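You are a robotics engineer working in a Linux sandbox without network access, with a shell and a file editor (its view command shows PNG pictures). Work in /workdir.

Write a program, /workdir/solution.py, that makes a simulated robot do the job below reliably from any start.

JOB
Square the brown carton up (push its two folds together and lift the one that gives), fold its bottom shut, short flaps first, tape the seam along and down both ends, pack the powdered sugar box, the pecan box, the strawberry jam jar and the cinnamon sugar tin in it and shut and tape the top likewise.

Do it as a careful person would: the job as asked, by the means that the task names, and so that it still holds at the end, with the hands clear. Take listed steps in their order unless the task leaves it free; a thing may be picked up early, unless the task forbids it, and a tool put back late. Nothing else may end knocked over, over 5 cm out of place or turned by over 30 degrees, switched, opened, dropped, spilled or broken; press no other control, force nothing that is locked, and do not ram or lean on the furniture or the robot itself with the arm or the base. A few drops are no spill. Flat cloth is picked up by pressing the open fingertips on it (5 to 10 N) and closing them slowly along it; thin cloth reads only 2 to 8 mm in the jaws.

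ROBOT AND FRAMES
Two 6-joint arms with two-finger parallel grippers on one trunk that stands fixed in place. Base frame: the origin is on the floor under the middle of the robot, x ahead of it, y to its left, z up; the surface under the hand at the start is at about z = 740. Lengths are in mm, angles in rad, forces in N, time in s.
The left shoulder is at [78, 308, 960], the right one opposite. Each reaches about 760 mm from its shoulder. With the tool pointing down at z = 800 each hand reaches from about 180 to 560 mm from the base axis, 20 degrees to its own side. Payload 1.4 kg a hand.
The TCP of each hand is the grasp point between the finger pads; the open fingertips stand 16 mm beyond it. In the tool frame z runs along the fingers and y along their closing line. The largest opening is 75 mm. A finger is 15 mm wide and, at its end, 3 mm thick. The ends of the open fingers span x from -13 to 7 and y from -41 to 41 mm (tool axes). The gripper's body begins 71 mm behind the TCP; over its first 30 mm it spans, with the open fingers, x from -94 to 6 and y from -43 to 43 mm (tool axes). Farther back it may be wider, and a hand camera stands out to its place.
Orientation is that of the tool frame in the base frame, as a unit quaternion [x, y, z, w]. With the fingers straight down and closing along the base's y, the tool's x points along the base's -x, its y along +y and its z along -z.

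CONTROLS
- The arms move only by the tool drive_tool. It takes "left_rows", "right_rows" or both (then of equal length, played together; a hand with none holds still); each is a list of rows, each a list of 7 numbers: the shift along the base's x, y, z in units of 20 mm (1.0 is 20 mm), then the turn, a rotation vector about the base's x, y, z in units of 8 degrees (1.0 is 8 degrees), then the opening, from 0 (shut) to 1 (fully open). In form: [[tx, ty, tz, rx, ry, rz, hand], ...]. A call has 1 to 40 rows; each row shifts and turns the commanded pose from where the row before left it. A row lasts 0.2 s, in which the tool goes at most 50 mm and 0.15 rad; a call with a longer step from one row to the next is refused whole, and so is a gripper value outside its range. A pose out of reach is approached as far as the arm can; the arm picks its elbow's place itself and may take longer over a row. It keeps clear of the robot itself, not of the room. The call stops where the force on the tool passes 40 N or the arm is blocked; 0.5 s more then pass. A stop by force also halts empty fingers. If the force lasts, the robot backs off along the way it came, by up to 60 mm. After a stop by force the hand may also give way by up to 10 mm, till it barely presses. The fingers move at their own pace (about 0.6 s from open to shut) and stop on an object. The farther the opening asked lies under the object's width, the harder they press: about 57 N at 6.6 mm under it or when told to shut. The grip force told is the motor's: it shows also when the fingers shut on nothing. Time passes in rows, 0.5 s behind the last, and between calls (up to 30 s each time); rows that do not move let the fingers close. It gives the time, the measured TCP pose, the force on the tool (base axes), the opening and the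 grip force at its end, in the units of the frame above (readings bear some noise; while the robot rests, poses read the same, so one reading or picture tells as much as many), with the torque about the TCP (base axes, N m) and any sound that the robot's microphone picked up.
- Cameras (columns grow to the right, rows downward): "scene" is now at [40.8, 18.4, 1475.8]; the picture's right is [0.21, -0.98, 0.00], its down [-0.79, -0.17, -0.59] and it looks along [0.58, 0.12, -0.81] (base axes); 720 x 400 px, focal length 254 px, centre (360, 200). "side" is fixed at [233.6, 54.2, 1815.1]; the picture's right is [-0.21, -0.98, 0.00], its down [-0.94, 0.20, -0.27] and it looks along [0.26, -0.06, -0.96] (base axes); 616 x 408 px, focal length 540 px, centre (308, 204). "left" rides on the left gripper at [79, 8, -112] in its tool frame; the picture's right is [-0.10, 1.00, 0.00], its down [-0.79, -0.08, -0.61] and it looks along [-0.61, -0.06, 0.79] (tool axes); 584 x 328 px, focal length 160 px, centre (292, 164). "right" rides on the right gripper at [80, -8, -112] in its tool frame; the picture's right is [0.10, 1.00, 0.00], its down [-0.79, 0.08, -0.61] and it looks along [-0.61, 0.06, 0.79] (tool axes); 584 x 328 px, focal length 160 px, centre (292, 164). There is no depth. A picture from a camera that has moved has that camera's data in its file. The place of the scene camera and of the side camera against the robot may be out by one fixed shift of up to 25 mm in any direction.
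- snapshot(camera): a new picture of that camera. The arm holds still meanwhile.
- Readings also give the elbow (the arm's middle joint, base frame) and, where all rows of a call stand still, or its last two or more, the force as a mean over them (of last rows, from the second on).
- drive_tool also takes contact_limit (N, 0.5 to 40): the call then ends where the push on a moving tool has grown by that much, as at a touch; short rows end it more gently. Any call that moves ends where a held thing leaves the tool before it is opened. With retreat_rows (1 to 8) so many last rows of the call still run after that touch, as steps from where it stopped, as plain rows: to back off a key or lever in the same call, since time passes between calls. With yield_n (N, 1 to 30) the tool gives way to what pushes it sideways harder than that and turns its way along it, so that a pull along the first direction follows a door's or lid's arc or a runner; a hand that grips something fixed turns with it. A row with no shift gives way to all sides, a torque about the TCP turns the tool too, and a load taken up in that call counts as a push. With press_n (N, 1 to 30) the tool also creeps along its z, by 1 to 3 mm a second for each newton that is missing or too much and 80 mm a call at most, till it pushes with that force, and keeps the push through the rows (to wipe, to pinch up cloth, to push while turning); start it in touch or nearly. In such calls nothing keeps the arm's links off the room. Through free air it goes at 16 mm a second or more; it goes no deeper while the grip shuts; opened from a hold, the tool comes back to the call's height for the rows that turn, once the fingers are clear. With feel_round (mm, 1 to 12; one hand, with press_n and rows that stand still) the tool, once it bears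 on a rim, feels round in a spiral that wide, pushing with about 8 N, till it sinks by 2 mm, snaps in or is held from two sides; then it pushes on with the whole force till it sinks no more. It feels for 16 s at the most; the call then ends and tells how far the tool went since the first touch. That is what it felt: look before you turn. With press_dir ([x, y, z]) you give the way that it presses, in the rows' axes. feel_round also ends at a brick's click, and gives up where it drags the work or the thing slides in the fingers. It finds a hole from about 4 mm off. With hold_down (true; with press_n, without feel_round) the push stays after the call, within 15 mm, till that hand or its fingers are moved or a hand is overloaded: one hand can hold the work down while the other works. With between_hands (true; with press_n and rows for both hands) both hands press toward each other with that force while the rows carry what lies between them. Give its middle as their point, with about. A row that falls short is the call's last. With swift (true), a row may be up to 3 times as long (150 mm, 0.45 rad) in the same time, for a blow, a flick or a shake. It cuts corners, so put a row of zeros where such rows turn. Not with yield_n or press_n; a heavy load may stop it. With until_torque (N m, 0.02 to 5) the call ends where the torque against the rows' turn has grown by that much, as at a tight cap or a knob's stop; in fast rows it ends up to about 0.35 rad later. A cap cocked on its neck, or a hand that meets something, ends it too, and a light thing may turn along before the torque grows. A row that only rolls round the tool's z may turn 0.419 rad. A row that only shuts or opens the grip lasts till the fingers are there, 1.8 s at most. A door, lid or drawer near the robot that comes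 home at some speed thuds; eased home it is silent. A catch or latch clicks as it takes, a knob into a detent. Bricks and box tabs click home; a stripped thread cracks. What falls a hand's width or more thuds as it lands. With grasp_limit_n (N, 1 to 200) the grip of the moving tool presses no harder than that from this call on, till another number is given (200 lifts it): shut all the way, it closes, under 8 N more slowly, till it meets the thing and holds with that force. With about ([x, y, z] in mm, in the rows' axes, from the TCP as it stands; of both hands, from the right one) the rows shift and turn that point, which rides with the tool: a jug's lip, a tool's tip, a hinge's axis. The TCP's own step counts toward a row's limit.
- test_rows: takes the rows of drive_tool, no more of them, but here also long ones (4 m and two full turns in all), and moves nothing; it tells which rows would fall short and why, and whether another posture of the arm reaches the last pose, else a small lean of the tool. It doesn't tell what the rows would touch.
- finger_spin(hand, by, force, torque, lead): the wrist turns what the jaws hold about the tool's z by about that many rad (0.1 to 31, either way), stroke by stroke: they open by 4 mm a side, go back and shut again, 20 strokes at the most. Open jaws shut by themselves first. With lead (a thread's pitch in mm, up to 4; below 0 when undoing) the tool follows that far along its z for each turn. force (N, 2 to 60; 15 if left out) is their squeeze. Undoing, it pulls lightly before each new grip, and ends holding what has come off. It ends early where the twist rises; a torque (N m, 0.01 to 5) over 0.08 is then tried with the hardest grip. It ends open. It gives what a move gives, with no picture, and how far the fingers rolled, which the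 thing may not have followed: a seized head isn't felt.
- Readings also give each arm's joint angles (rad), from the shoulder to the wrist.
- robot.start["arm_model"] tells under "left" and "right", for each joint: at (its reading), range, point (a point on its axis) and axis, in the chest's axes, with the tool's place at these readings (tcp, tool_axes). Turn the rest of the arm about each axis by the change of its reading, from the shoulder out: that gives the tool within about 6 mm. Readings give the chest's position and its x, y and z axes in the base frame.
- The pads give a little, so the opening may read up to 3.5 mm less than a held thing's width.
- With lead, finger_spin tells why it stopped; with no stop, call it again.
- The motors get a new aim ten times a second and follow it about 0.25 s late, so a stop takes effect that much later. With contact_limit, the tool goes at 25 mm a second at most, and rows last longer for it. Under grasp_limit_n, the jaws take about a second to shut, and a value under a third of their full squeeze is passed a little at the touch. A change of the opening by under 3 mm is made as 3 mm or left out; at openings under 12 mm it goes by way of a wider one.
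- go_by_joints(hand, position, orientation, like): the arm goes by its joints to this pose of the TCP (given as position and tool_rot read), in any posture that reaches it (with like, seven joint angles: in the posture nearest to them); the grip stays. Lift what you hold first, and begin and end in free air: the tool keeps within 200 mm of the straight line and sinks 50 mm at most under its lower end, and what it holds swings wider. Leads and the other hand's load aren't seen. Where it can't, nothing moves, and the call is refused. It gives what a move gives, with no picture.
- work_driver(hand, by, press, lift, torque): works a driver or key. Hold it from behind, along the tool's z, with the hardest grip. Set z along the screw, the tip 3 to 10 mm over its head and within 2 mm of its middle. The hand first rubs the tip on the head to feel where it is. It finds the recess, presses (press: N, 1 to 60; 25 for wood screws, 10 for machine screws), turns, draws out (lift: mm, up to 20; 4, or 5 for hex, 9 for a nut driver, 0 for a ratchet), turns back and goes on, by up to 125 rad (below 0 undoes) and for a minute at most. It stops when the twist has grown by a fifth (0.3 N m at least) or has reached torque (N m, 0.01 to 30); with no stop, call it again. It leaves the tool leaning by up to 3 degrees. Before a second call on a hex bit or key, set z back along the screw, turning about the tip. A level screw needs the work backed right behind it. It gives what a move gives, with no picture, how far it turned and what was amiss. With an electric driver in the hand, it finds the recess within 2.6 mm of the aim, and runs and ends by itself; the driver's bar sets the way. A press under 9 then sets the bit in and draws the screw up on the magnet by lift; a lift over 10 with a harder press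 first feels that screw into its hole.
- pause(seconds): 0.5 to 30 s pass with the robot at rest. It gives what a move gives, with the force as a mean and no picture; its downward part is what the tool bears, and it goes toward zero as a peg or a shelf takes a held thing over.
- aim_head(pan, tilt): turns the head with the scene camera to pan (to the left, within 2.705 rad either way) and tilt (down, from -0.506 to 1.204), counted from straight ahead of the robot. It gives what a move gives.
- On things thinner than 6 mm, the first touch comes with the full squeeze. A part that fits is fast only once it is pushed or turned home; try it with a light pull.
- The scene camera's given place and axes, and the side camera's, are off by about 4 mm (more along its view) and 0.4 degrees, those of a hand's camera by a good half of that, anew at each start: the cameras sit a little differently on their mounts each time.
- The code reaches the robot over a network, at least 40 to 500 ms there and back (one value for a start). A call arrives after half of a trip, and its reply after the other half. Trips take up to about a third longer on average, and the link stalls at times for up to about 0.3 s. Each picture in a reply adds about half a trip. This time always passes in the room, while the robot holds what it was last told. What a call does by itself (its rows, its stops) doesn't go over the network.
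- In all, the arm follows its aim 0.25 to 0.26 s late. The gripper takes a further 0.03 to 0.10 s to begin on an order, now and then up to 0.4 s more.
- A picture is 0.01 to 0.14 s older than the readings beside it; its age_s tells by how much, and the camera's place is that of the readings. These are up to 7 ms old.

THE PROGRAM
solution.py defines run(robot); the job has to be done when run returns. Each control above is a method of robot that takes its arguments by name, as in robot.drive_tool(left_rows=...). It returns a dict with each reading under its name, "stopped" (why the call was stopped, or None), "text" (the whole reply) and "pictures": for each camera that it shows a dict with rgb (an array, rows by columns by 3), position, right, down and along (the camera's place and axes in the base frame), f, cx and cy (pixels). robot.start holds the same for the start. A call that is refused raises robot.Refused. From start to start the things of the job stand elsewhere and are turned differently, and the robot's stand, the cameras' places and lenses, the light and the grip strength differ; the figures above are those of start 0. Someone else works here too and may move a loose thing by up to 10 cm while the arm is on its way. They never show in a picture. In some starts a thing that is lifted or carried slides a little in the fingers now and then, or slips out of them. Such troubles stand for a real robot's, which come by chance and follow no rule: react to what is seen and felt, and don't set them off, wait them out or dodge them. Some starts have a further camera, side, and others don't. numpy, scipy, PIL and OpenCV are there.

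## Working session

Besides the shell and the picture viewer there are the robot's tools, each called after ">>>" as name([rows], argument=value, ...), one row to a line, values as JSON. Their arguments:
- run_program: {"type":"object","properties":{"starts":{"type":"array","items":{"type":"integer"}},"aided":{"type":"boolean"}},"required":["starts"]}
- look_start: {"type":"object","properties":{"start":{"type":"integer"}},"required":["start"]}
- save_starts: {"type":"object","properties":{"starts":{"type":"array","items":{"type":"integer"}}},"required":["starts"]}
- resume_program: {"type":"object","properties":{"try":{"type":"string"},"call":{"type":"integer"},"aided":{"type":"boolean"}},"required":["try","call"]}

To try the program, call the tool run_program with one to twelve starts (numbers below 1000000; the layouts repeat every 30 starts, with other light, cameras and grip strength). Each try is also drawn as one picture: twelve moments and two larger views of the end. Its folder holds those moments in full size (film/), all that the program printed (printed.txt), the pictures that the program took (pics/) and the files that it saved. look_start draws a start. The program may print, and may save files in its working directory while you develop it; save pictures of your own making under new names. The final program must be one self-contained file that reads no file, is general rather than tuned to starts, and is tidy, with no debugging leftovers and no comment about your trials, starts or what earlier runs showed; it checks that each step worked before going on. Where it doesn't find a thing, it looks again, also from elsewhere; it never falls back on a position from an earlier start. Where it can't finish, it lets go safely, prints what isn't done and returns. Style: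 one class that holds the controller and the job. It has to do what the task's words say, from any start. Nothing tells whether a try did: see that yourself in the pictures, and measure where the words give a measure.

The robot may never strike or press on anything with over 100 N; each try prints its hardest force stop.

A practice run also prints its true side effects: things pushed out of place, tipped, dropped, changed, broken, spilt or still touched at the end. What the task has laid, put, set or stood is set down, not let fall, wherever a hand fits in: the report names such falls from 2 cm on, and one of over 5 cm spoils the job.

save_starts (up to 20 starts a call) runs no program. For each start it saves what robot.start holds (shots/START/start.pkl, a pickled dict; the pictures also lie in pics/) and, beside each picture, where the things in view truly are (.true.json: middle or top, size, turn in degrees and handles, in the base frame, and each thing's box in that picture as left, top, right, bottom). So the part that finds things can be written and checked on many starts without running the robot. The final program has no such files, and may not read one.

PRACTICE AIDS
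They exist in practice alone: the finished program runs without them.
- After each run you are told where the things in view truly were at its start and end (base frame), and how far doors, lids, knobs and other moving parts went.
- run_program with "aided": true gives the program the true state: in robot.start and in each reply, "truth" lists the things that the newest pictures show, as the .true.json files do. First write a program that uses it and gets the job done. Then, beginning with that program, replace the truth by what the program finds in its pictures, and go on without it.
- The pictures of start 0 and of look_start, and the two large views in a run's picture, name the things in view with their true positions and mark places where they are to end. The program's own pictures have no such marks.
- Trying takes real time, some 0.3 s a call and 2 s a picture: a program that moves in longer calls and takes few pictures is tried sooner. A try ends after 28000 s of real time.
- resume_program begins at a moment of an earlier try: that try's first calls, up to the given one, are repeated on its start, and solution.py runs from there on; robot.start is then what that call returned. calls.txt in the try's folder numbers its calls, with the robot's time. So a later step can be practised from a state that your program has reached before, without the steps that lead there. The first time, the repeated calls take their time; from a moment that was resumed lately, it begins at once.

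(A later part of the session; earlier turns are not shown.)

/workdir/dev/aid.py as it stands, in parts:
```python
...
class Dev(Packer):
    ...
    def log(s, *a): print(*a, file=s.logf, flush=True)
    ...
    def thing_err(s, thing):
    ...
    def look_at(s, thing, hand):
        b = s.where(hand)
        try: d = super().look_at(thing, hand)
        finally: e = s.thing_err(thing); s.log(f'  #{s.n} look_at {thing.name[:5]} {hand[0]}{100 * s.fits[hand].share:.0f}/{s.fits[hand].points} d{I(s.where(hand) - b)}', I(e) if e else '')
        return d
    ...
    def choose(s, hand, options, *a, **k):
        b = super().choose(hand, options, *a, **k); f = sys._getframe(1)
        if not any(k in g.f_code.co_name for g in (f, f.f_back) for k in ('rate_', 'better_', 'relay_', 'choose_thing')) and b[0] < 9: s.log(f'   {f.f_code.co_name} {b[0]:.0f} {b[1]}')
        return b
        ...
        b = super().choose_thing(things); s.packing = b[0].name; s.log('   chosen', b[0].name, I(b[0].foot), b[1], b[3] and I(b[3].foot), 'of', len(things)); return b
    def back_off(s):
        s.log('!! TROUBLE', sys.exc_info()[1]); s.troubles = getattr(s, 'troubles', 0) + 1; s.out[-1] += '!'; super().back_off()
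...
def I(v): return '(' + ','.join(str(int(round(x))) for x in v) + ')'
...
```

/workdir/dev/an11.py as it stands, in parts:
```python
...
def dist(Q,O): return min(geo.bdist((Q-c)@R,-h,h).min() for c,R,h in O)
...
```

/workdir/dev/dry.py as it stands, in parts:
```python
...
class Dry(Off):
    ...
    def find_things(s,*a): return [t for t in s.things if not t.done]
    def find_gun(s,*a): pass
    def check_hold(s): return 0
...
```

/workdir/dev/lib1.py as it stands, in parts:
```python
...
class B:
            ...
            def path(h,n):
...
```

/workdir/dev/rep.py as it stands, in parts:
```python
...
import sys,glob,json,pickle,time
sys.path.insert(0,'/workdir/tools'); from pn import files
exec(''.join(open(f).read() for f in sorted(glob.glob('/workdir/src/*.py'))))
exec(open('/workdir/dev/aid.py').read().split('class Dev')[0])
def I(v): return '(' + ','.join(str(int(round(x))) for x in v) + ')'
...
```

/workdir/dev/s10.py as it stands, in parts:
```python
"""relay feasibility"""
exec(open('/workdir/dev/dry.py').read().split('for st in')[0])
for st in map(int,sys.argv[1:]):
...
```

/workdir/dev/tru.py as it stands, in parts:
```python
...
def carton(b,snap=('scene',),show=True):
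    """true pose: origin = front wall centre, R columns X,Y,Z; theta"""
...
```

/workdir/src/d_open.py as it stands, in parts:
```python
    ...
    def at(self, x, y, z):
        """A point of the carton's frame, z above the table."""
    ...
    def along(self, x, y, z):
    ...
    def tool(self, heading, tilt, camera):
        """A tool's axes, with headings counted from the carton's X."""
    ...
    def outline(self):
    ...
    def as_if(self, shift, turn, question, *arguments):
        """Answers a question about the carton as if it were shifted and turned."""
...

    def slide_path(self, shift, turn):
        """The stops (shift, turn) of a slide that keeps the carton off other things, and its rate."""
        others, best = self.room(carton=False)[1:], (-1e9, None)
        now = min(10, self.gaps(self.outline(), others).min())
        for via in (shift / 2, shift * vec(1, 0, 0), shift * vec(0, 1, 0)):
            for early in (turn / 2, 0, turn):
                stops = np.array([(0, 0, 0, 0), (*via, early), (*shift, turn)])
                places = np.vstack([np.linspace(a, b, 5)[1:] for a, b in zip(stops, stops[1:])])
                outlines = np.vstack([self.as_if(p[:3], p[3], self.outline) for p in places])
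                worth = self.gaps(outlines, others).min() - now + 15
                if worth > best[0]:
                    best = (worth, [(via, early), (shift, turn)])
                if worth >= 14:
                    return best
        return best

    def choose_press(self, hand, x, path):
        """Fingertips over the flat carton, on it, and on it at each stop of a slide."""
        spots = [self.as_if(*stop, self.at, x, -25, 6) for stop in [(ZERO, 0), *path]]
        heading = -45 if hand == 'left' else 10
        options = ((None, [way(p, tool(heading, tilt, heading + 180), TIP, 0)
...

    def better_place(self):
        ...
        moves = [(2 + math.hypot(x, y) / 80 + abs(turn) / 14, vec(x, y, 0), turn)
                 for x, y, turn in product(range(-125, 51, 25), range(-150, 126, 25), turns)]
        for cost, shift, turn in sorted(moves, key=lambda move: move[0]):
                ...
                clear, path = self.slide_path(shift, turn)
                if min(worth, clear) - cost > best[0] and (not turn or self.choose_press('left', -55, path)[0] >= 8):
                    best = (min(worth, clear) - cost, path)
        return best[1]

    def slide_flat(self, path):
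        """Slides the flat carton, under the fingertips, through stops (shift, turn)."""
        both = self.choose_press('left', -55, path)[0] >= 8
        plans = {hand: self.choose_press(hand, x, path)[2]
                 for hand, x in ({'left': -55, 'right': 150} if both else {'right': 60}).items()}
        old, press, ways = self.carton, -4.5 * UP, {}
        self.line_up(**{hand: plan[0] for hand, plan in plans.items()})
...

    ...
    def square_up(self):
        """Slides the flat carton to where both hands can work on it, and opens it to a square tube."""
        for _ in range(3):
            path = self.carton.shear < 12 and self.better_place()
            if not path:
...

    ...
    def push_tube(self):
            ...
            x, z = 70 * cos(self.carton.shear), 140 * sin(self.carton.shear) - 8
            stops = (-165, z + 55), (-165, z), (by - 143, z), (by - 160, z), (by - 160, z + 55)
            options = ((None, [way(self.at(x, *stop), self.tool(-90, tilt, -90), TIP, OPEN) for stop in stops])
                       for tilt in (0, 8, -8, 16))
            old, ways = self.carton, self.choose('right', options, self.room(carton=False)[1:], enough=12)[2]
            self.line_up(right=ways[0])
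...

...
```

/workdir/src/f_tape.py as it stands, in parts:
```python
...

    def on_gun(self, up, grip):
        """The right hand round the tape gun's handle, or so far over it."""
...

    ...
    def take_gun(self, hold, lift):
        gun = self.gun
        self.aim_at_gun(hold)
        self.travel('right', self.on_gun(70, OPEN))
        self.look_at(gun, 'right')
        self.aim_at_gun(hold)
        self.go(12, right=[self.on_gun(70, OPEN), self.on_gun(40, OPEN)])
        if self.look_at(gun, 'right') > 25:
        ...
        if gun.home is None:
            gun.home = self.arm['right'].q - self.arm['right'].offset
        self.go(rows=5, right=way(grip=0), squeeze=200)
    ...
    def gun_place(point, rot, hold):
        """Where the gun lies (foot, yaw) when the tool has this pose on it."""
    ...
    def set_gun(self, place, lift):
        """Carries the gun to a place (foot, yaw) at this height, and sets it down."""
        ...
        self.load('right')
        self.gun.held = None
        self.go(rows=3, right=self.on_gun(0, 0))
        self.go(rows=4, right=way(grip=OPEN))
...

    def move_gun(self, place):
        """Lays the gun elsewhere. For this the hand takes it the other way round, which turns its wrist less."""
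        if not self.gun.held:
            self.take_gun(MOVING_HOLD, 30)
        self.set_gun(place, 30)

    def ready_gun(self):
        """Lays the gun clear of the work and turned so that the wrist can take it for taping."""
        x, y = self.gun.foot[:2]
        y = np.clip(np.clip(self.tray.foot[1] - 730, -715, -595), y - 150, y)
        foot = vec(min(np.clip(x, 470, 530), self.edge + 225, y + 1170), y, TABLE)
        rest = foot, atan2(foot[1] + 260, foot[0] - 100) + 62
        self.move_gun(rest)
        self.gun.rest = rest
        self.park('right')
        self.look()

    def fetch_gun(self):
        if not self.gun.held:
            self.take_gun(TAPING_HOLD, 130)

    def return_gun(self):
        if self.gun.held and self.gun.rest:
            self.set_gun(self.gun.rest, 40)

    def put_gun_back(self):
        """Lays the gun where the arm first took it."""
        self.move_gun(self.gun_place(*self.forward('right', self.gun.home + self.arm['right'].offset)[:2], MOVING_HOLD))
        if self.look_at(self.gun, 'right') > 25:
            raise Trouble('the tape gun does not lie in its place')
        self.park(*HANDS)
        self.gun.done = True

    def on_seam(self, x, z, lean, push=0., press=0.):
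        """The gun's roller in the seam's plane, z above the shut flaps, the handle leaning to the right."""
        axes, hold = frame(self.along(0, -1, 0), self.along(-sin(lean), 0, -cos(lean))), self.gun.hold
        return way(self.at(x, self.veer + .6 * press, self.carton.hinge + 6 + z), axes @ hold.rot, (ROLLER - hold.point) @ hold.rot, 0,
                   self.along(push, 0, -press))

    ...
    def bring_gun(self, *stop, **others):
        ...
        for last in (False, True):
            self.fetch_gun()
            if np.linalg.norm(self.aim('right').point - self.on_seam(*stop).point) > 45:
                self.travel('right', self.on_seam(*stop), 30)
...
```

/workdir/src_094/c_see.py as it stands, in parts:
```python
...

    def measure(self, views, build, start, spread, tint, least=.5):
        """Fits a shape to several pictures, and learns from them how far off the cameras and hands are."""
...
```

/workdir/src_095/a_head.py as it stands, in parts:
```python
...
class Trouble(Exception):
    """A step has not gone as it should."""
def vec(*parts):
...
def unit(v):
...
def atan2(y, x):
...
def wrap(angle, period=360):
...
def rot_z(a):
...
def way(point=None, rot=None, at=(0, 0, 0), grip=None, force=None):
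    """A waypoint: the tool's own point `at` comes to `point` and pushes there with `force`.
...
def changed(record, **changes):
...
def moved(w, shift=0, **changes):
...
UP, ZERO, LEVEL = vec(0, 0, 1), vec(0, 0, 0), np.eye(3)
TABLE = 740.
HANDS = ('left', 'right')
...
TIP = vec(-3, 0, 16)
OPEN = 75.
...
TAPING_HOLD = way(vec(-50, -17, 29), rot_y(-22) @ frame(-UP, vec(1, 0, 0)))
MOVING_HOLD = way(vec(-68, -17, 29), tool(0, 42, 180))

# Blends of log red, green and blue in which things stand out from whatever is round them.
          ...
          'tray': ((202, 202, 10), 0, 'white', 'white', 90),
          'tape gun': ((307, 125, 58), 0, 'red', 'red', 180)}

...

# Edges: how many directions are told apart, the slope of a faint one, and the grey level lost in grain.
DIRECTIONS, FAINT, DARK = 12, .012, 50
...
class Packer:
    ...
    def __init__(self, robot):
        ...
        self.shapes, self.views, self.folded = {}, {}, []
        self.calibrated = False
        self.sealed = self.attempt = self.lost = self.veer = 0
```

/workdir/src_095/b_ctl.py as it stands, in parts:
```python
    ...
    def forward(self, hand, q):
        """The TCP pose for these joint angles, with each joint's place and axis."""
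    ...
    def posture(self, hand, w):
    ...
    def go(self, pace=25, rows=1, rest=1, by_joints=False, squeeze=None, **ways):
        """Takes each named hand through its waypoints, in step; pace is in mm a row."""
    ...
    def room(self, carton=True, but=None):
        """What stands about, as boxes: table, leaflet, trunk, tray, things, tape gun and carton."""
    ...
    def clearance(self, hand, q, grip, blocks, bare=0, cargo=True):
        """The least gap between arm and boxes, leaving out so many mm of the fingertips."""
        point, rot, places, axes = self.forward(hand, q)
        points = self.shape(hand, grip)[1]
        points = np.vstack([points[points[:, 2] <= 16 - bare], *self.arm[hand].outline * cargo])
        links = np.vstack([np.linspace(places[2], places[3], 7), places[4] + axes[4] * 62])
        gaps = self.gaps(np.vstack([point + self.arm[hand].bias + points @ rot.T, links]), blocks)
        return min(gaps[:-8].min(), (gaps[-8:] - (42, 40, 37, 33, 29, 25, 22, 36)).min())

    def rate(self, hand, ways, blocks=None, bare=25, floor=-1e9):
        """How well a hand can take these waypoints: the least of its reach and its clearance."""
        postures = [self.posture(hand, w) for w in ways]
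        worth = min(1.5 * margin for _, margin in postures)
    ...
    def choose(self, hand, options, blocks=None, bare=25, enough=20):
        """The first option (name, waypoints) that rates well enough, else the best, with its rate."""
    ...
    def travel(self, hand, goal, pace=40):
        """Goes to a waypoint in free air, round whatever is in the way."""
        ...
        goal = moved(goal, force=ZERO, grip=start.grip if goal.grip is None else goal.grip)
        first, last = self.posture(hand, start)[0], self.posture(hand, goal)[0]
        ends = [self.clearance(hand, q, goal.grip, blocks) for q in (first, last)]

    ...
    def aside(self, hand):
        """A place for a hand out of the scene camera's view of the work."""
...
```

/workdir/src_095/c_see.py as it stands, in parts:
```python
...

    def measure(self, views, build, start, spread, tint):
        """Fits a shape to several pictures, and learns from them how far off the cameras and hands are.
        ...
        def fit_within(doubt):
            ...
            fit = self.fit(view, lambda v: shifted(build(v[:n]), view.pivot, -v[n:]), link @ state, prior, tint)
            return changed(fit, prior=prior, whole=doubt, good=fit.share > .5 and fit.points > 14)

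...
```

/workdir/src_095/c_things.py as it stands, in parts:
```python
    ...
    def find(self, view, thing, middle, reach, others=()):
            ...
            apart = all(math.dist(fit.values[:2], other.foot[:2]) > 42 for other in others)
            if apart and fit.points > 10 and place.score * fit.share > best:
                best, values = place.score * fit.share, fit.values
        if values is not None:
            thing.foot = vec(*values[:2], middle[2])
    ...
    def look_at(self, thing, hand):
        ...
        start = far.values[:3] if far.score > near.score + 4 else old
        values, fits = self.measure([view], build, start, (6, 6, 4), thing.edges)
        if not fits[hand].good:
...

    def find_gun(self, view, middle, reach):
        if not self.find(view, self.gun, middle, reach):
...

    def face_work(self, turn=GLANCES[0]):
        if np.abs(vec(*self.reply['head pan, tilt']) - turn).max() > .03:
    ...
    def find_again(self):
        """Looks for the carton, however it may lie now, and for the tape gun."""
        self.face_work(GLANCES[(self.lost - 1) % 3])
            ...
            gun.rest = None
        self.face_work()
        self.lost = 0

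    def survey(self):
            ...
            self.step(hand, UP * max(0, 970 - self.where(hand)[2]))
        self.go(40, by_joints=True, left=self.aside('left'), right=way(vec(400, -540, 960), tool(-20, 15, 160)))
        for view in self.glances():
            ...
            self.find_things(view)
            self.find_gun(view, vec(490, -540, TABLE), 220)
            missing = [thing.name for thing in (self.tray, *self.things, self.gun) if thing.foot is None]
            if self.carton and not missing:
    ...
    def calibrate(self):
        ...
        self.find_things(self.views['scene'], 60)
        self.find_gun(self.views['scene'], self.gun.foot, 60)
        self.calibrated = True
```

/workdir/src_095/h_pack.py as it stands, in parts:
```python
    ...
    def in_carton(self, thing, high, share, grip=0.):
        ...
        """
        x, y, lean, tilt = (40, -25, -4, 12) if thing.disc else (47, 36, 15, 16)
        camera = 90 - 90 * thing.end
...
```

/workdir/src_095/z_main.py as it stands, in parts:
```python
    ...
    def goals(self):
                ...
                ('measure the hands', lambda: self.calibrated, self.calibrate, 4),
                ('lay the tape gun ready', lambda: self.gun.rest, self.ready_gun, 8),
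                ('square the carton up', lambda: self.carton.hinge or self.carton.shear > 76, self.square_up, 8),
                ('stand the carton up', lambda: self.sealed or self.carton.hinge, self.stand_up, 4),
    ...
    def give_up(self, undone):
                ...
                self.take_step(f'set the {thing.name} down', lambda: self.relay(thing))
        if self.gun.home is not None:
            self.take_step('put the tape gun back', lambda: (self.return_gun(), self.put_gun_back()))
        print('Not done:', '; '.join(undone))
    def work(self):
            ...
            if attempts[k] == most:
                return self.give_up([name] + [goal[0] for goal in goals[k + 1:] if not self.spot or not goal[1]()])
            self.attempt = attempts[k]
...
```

```bash
cd /workdir
cat > /tmp/e.py <<'E'
import sys; sys.path.insert(0,'/workdir/tools')
from sub import sub
sub('a_head.py',
 ("MOVING_HOLD = way(vec(-68, -17, 29), tool(0, 42, 180))\n",
  "MOVING_HOLDS = [way(vec(-68, -17, 29), tool(0, tilt, camera))\n                for tilt, camera in ((42, 180), (28, 180), (12, 180), (12, 0), (-15, 0))]\n"),
 ("'tape gun': ((307, 125, 58), 0, 'red', 'red', 180)}","'tape gun': ((307, 125, 58), 0, 'red', 'red', 360)}"),
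 ("        self.calibrated = False\n","        self.calibrated = self.gun.seen = False\n"),
 ("# Edges: how many","# Where the right hand looks for the tape gun.\nLOOKOUT = way(vec(400, -540, 960), tool(-20, 15, 160))\n\n# Edges: how many"))
sub('b_ctl.py',
 ("""        points = np.vstack([points[points[:, 2] <= 16 - bare], *self.arm[hand].outline * cargo])
        links = np.vstack([np.linspace(places[2], places[3], 7), places[4] + axes[4] * 62])
        gaps = self.gaps(np.vstack([point + self.arm[hand].bias + points @ rot.T, links]), blocks)
        return min(gaps[:-8].min(), (gaps[-8:] - (42, 40, 37, 33, 29, 25, 22, 36)).min())
""","""        points = np.vstack([points[points[:, 2] <= 16 - bare], *self.arm[hand].outline * cargo])
        points = point + self.arm[hand].bias + points @ rot.T
        links = np.vstack([np.linspace(places[2], places[3], 7), places[4] + axes[4] * 62])
        gaps, upper = self.gaps(np.vstack([points, links]), blocks), unit(places[2] - places[1])
        beside = points - places[1] - np.clip((points - places[1]) @ upper, 0, 264)[:, None] * upper
        return min(gaps[:-8].min(), (gaps[-8:] - (42, 40, 37, 33, 29, 25, 22, 36)).min(),
                   np.linalg.norm(beside, axis=1).min() - 55)
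"""),
 ('"""The least gap between arm and boxes, leaving out so many mm of the fingertips."""','"""The least gap between arm and boxes, or hand and upper arm, but for so many mm of the fingertips."""'),
 ("""        first, last = self.posture(hand, start)[0], self.posture(hand, goal)[0]
        ends =""","""        first, (last, margin) = self.posture(hand, start)[0], self.posture(hand, goal)
        if margin < -15:
            raise Trouble(f'the {hand} hand cannot reach where it has to go')
        ends ="""))
sub('c_see.py',
 ("def measure(self, views, build, start, spread, tint):","def measure(self, views, build, start, spread, tint, least=.5):"),
 ("good=fit.share > .5 and","good=fit.share > least and"))
sub('c_things.py',
 ("""            if apart and fit.points > 10 and place.score * fit.share > best:
                best, values = place.score * fit.share, fit.values
""","""            worth = place.score * fit.share * fit.points / max(20, len(self.contours(view, build(fit.values), False).rim))
            if apart and worth > best:
                best, values = worth, fit.values
"""),
 ("(6, 6, 4), thing.edges)","(6, 6, 4), thing.edges, .4)"),
 (("    def find_gun(self, view","    def face_work"),'''    def find_gun(self, middle, reach):
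        """Looks for the tape gun near a place, from the right hand and then from the head."""
        self.gun.seen = any(self.find(self.picture(camera), self.gun, middle, reach) for camera in ('right', 'scene'))
        return self.gun.seen

    def seek_gun(self):
        """Looks for the tape gun round where it last was, with the right hand at one place after another."""
        for lookout in (self.aside('right'), LOOKOUT, moved(LOOKOUT, vec(-70, -80, 0))):
            self.travel('right', lookout)
            if self.find_gun(self.gun.foot, 200):
                return
        raise Trouble('the tape gun does not show')

'''),
 ('''"""Looks for the carton, however it may lie now, and for the tape gun."""''','''"""Looks for the carton, however it may lie now."""'''),
 (("        gun = self.gun\n        if not gun.held:\n            self.find_gun(self.views","        self.face_work()\n        self.lost = 0"),""),
 ("right=way(vec(400, -540, 960), tool(-20, 15, 160)))","right=LOOKOUT)"),
 ("            self.find_gun(view, vec(490, -540, TABLE), 220)\n","            self.find_gun(vec(490, -560, TABLE), 200)\n"),
 ("        self.find_gun(self.views['scene'], self.gun.foot, 60)\n","        self.find_gun(self.gun.foot, 60)\n        self.choose_rest()\n"))
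sub('f_tape.py',
 (("    def on_gun(self","        self.go(12, right=[self.on_gun(70, OPEN), self.on_gun(40"),'''    def on_gun(self, up, grip, **otherwise):
        """The right hand round the tape gun's handle, or so far over it."""
        gun = changed(self.gun, **otherwise)
        point = gun.foot + rot_z(gun.yaw) @ gun.hold.point + vec(-.08, .08, 1) * up
        return way(point, rot_z(gun.yaw) @ gun.hold.rot, grip=grip, force=ZERO)

    def aim_at_gun(self, holds, places):
        """Chooses a hold in which the arm can take the gun and bring it to some places (foot, yaw).

        The hand turns on the handle as far as the arm needs; the jaws will turn the gun along.
        """
        def option(turn, hold):
            twisted = changed(hold, rot=rot_z(turn) @ hold.rot)
            return (hold, twisted), [self.on_gun(70, OPEN, hold=twisted),
                                     *(self.on_gun(30, 0, hold=hold, foot=foot, yaw=yaw) for foot, yaw in places)]

        options = (option(*choice) for choice in product((0, -6, 6, -12, 12, -18, -24), holds))
        hold, self.gun.hold = self.choose('right', options, enough=9)[1]
        return hold

    def take_gun(self, holds, lift, *places):
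        """Comes down over the gun's handle, looking twice, grips it and lifts it."""
        gun = self.gun
        gun.seen, hold = False, self.aim_at_gun(holds, places)
        self.travel('right', self.on_gun(70, OPEN))
        if self.look_at(gun, 'right') > 45:
            raise Trouble('the tape gun has been moved')
        self.aim_at_gun([hold], ())
'''),
 ("gun.home = self.arm['right'].q - self.arm['right'].offset","gun.home = self.arm['right'].q - self.arm['right'].offset, hold"),
 ("        self.gun.held = None\n        self.go(rows=3","        self.gun.held, self.gun.seen = None, True\n        self.go(rows=3"),
 (("    def move_gun(self","    def on_seam"),'''    def move_gun(self, place):
        if not self.gun.held:
            self.take_gun(MOVING_HOLDS, 30, place)
        self.set_gun(place, 30)

    def choose_rest(self):
        """A place for the gun that is clear of the work, and turned so that the wrist can take it for taping."""
        x, y = self.gun.foot[:2]
        y = np.clip(np.clip(self.tray.foot[1] - 730, -715, -595), y - 150, y)
        foot = vec(min(np.clip(x, 470, 530), self.edge + 225, y + 1170), y, TABLE)
        self.gun.rest = foot, atan2(foot[1] + 260, foot[0] - 100) + 62

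    def gun_ready(self):
        """Whether the gun is in the hand, at its rest, or no longer needed."""
        gun = self.gun
        return (gun.held or self.sealed == 2
                or math.dist(gun.foot, gun.rest[0]) < 35 and abs(wrap(gun.yaw - gun.rest[1])) < 12)

    def ready_gun(self):
        self.move_gun(self.gun.rest)
        self.park('right')
        self.look()

    def return_gun(self):
        if self.gun.held:
            self.set_gun(self.gun.rest, 40)

    def put_gun_back(self):
        """Lays the gun where the arm first took it."""
        q, hold = self.gun.home
        self.move_gun(self.gun_place(*self.forward('right', q + self.arm['right'].offset)[:2], hold))
        self.gun.seen = False
        if self.look_at(self.gun, 'right') > 25:
            raise Trouble('the tape gun does not lie in its place')
        self.park(*HANDS)
        self.gun.done = self.gun.seen = True

'''),
 ("            self.fetch_gun()\n","            if not self.gun.held:\n                self.take_gun([TAPING_HOLD], 130)\n"))
sub('z_main.py',
 ("""                ('lay the tape gun ready', lambda: self.gun.rest, self.ready_gun, 8),
""","""                ('find the tape gun', lambda: self.gun.held or self.gun.seen, self.seek_gun, 12),
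                ('lay the tape gun ready', self.gun_ready, self.ready_gun, 8),
"""),
 ("if not self.spot or not goal[1]()])","if not self.calibrated or not goal[1]()])"),
 ("        if self.gun.home is not None:\n","        if self.gun.home and (self.gun.held or self.gun.seen):\n"))
sub('d_open.py',
 (("    def slide_path(self","    def choose_press"),'''    def slide_path(self, shift, turn):
        """How well the carton can be slid so far, clear of other things, and the first stops (shift, turn).

        It turns on the spot, and only where the left hand can pin it.
        """
        others, best = self.room(carton=False)[1:], (-1e9, None)
        now = min(10, self.gaps(self.outline(), others).min())
        for via in (ZERO, shift, shift * vec(1, 0, 0), shift * vec(0, 1, 0), shift / 2):
            stops = np.array([(0, 0, 0, 0), (*via, 0), (*via, turn), (*shift, turn)])
            places = np.vstack([np.linspace(a, b, 5)[1:] for a, b in zip(stops, stops[1:]) if (a != b).any()])
            worth = self.gaps(np.vstack([self.as_if(p[:3], p[3], self.outline) for p in places]), others).min() - now + 15
            if turn and worth > best[0]:
                worth = min(worth, self.as_if(via, 0, self.choose_press, 'left', -55, [(ZERO, turn)])[0] + 5)
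            if worth > best[0]:
                best = (worth, [(via, 0), (shift, 0)] if not turn else [(via, 0)] if via.any() else [(ZERO, turn)])
            if worth >= 14:
                break
        return best

'''),
 ("""                if min(worth, clear) - cost > best[0] and (not turn or self.choose_press('left', -55, path)[0] >= 8):
""","""                if min(worth, clear) - cost > best[0]:
"""),
 ("for x, y, turn in product(range(-125, 51, 25), range(-150, 126, 25), turns)]","for x, y, turn in product(range(-125, 51, 25), range(-150, 126, 25), turns) if x or y or turn]"),
 ('''        """Slides the flat carton, under the fingertips, through stops (shift, turn)."""
        both = self.choose_press('left', -55, path)[0] >= 8
        plans = {hand: self.choose_press(hand, x, path)[2]
                 for hand, x in ({'left': -55, 'right': 150} if both else {'right': 60}).items()}
''','''        """Slides the flat carton through stops (shift, turn) under the right fingertips; to turn it, under both."""
        plans = {hand: self.choose_press(hand, x, path)[2]
                 for hand, x in ({'left': -55, 'right': 150} if path[-1][1] else {'right': 60}).items()}
'''),
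 ("        for _ in range(3):\n            path =","        for _ in range(6):\n            path ="),
 ("""            stops = (-165, z + 55), (-165, z), (by - 143, z), (by - 160, z), (by - 160, z + 55)
            options = ((None, [way(self.at(x, *stop), self.tool(-90, tilt, -90), TIP, OPEN) for stop in stops])
                       for tilt in (0, 8, -8, 16))
""","""            stops = (-150, z + 55), (-150, z), (by - 132, z), (by - 148, z), (by - 148, z + 55)
            options = ((None, [way(self.at(x, *stop), self.tool(-90, tilt, camera), TIP, 0) for stop in stops])
                       for tilt, camera in product((0, 8, -8, 16), (0, 180)))
"""))
sub('h_pack.py',("(40, -25, -4, 12) if thing.disc","(49, -25, -4, 14) if thing.disc"))
sub('dev/aid.py',
 ("        try: d = super().look_at(thing, hand)\n        finally: e = s.thing_err(thing); s.log(f'  #{s.n} look_at {thing.name[:5]} {hand[0]}{100 * s.fits[hand].share:.0f}/{s.fits[hand].points} d",
  "        s.fits = {hand: Record(share=0, points=0)}\n        try: d = super().look_at(thing, hand)\n        finally: e = s.thing_err(thing); s.log(f'  #{s.n} look_at {thing.name[:5]} {hand[0]}{100 * s.fits[hand].share:.0f}/{s.fits[hand].points} d"),
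 ("        if not any(k in g.f_code.co_name for g in (f, f.f_back) for k in ('rate_', 'better_', 'relay_', 'choose_thing')) and b[0] < 9: s.log(f'   {f.f_code.co_name} {b[0]:.0f} {b[1]}')",
  "        import traceback\n        if b[0] < 9 and not any(k in g.f_code.co_name for g, _ in traceback.walk_stack(f) for k in ('rate_', 'better_', 'relay_', 'choose_thing', 'best_push')): s.log(f'   {f.f_code.co_name} {b[0]:.0f} {str(b[1])[:20]}')"),
 ("    def back_off(s):","    def slide_flat(s, path):\n        s.log('   slide', I([*s.carton.foot[:2], s.carton.yaw]), [I([*a[:2], b]) for a, b in path]); super().slide_flat(path)\n    def back_off(s):"))
sub('dev/dry.py',
 ("    def find_gun(s,*a): pass","    def find_gun(s,*a): s.gun.seen=True; return True\n    def slide_flat(s,path): s.note+=str([[*a[:2].astype(int).tolist(),round(b)] for a,b in path][-1]).replace(' ',''); super().slide_flat(path)"))
E
python3 /tmp/e.py && python3 dev/dry.py 24 9 4 7 13 17 2>&1 | cut -c1-420 & python3 -c "pass"; sleep 1; cd /workdir; python3 dev/dry.py 0 1 2 3 5 6 2>&1 | cut -c1-420; wait
```

```text
0  [-25,-25,0]gun [ 509. -625.] stop 15 tube [ 429. -265.] -102 edge 284 push 0 12  11s
1  [0,0,13]gun [ 485. -595.] stop 15 tube [ 504. -114.] -103 edge 288 push 0 11  13s
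2  [0,-50,0]gun [ 466. -675.] stop 14 tube [ 414. -321.] -99 edge 241 push 35 9  10s
3  [-50,-50,0]gun [ 530. -595.] stop 18 tube [ 470. -136.] -83 edge 331 push 35 10  11s
5  [0,0,23][-50,-75,0]gun [ 496. -595.] stop 18 tube [ 439. -198.] -88 edge 281 push 60 9  12s
6  [0,0,-19][-75,0,0]gun [ 530. -604.] stop 20 tube [ 439. -141.] -88 edge 326 push 60 9 pick^.l.room3=0 15s
24  [0,0,-11][-50,-100,0]gun [ 455. -715.] stop 11 tube [ 401. -349.] -103 edge 277 push 35 10  12s
9  [-75,0,0][0,0,16][0,-50,0]gun [ 455. -715.] stop 15 tube [ 412. -368.] -103 edge 282 push 60 9  12s
4  [0,0,-14][-75,-75,0]gun [ 490. -680.] stop 16 tube [ 396. -300.] -88 edge 287 push 90 8 pick^.r.room3=1 15s
7  [-75,-100,0]gun [ 530. -577.] stop 18 tube [ 455. -187.] -92 edge 339 push 35 10  12s
13  gun [ 461. -595.] stop 15 tube [ 404. -111.] -104 edge 236 push 60 9  11s
17  [0,0,-14][-50,25,0]gun [ 530. -634.] stop 26 tube [ 458. -262.] -88 edge 332 push 35 10  14s
```

```bash
cd /workdir; ls; cat tools/mk2.sh; wc -l src/*.py dev/aid.py
```

```text
dev
pics
runs
shots
solution.py
src
src_090
src_091
src_092
src_093
src_094
src_095
start0
tools
view
#!/bin/bash
# mk2.sh [python statement for CFG] [extra files]
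cd /workdir; cfg="$1"; shift; cat src/*.py dev/aid.py "$@" > solution.py; echo "CFG.update($cfg)" >> solution.py; python3 -m pyflakes solution.py 2>/dev/null | grep -v "imported but\|redefinition"; python3 -c "import ast;ast.parse(open('solution.py').read())"
   254 src/a_head.py
   356 src/b_ctl.py
   250 src/c_see.py
   302 src/c_things.py
   308 src/d_open.py
   135 src/e_flaps.py
   195 src/f_tape.py
    90 src/g_flip.py
   146 src/h_pack.py
    88 src/z_main.py
   143 dev/aid.py
  2267 total
```

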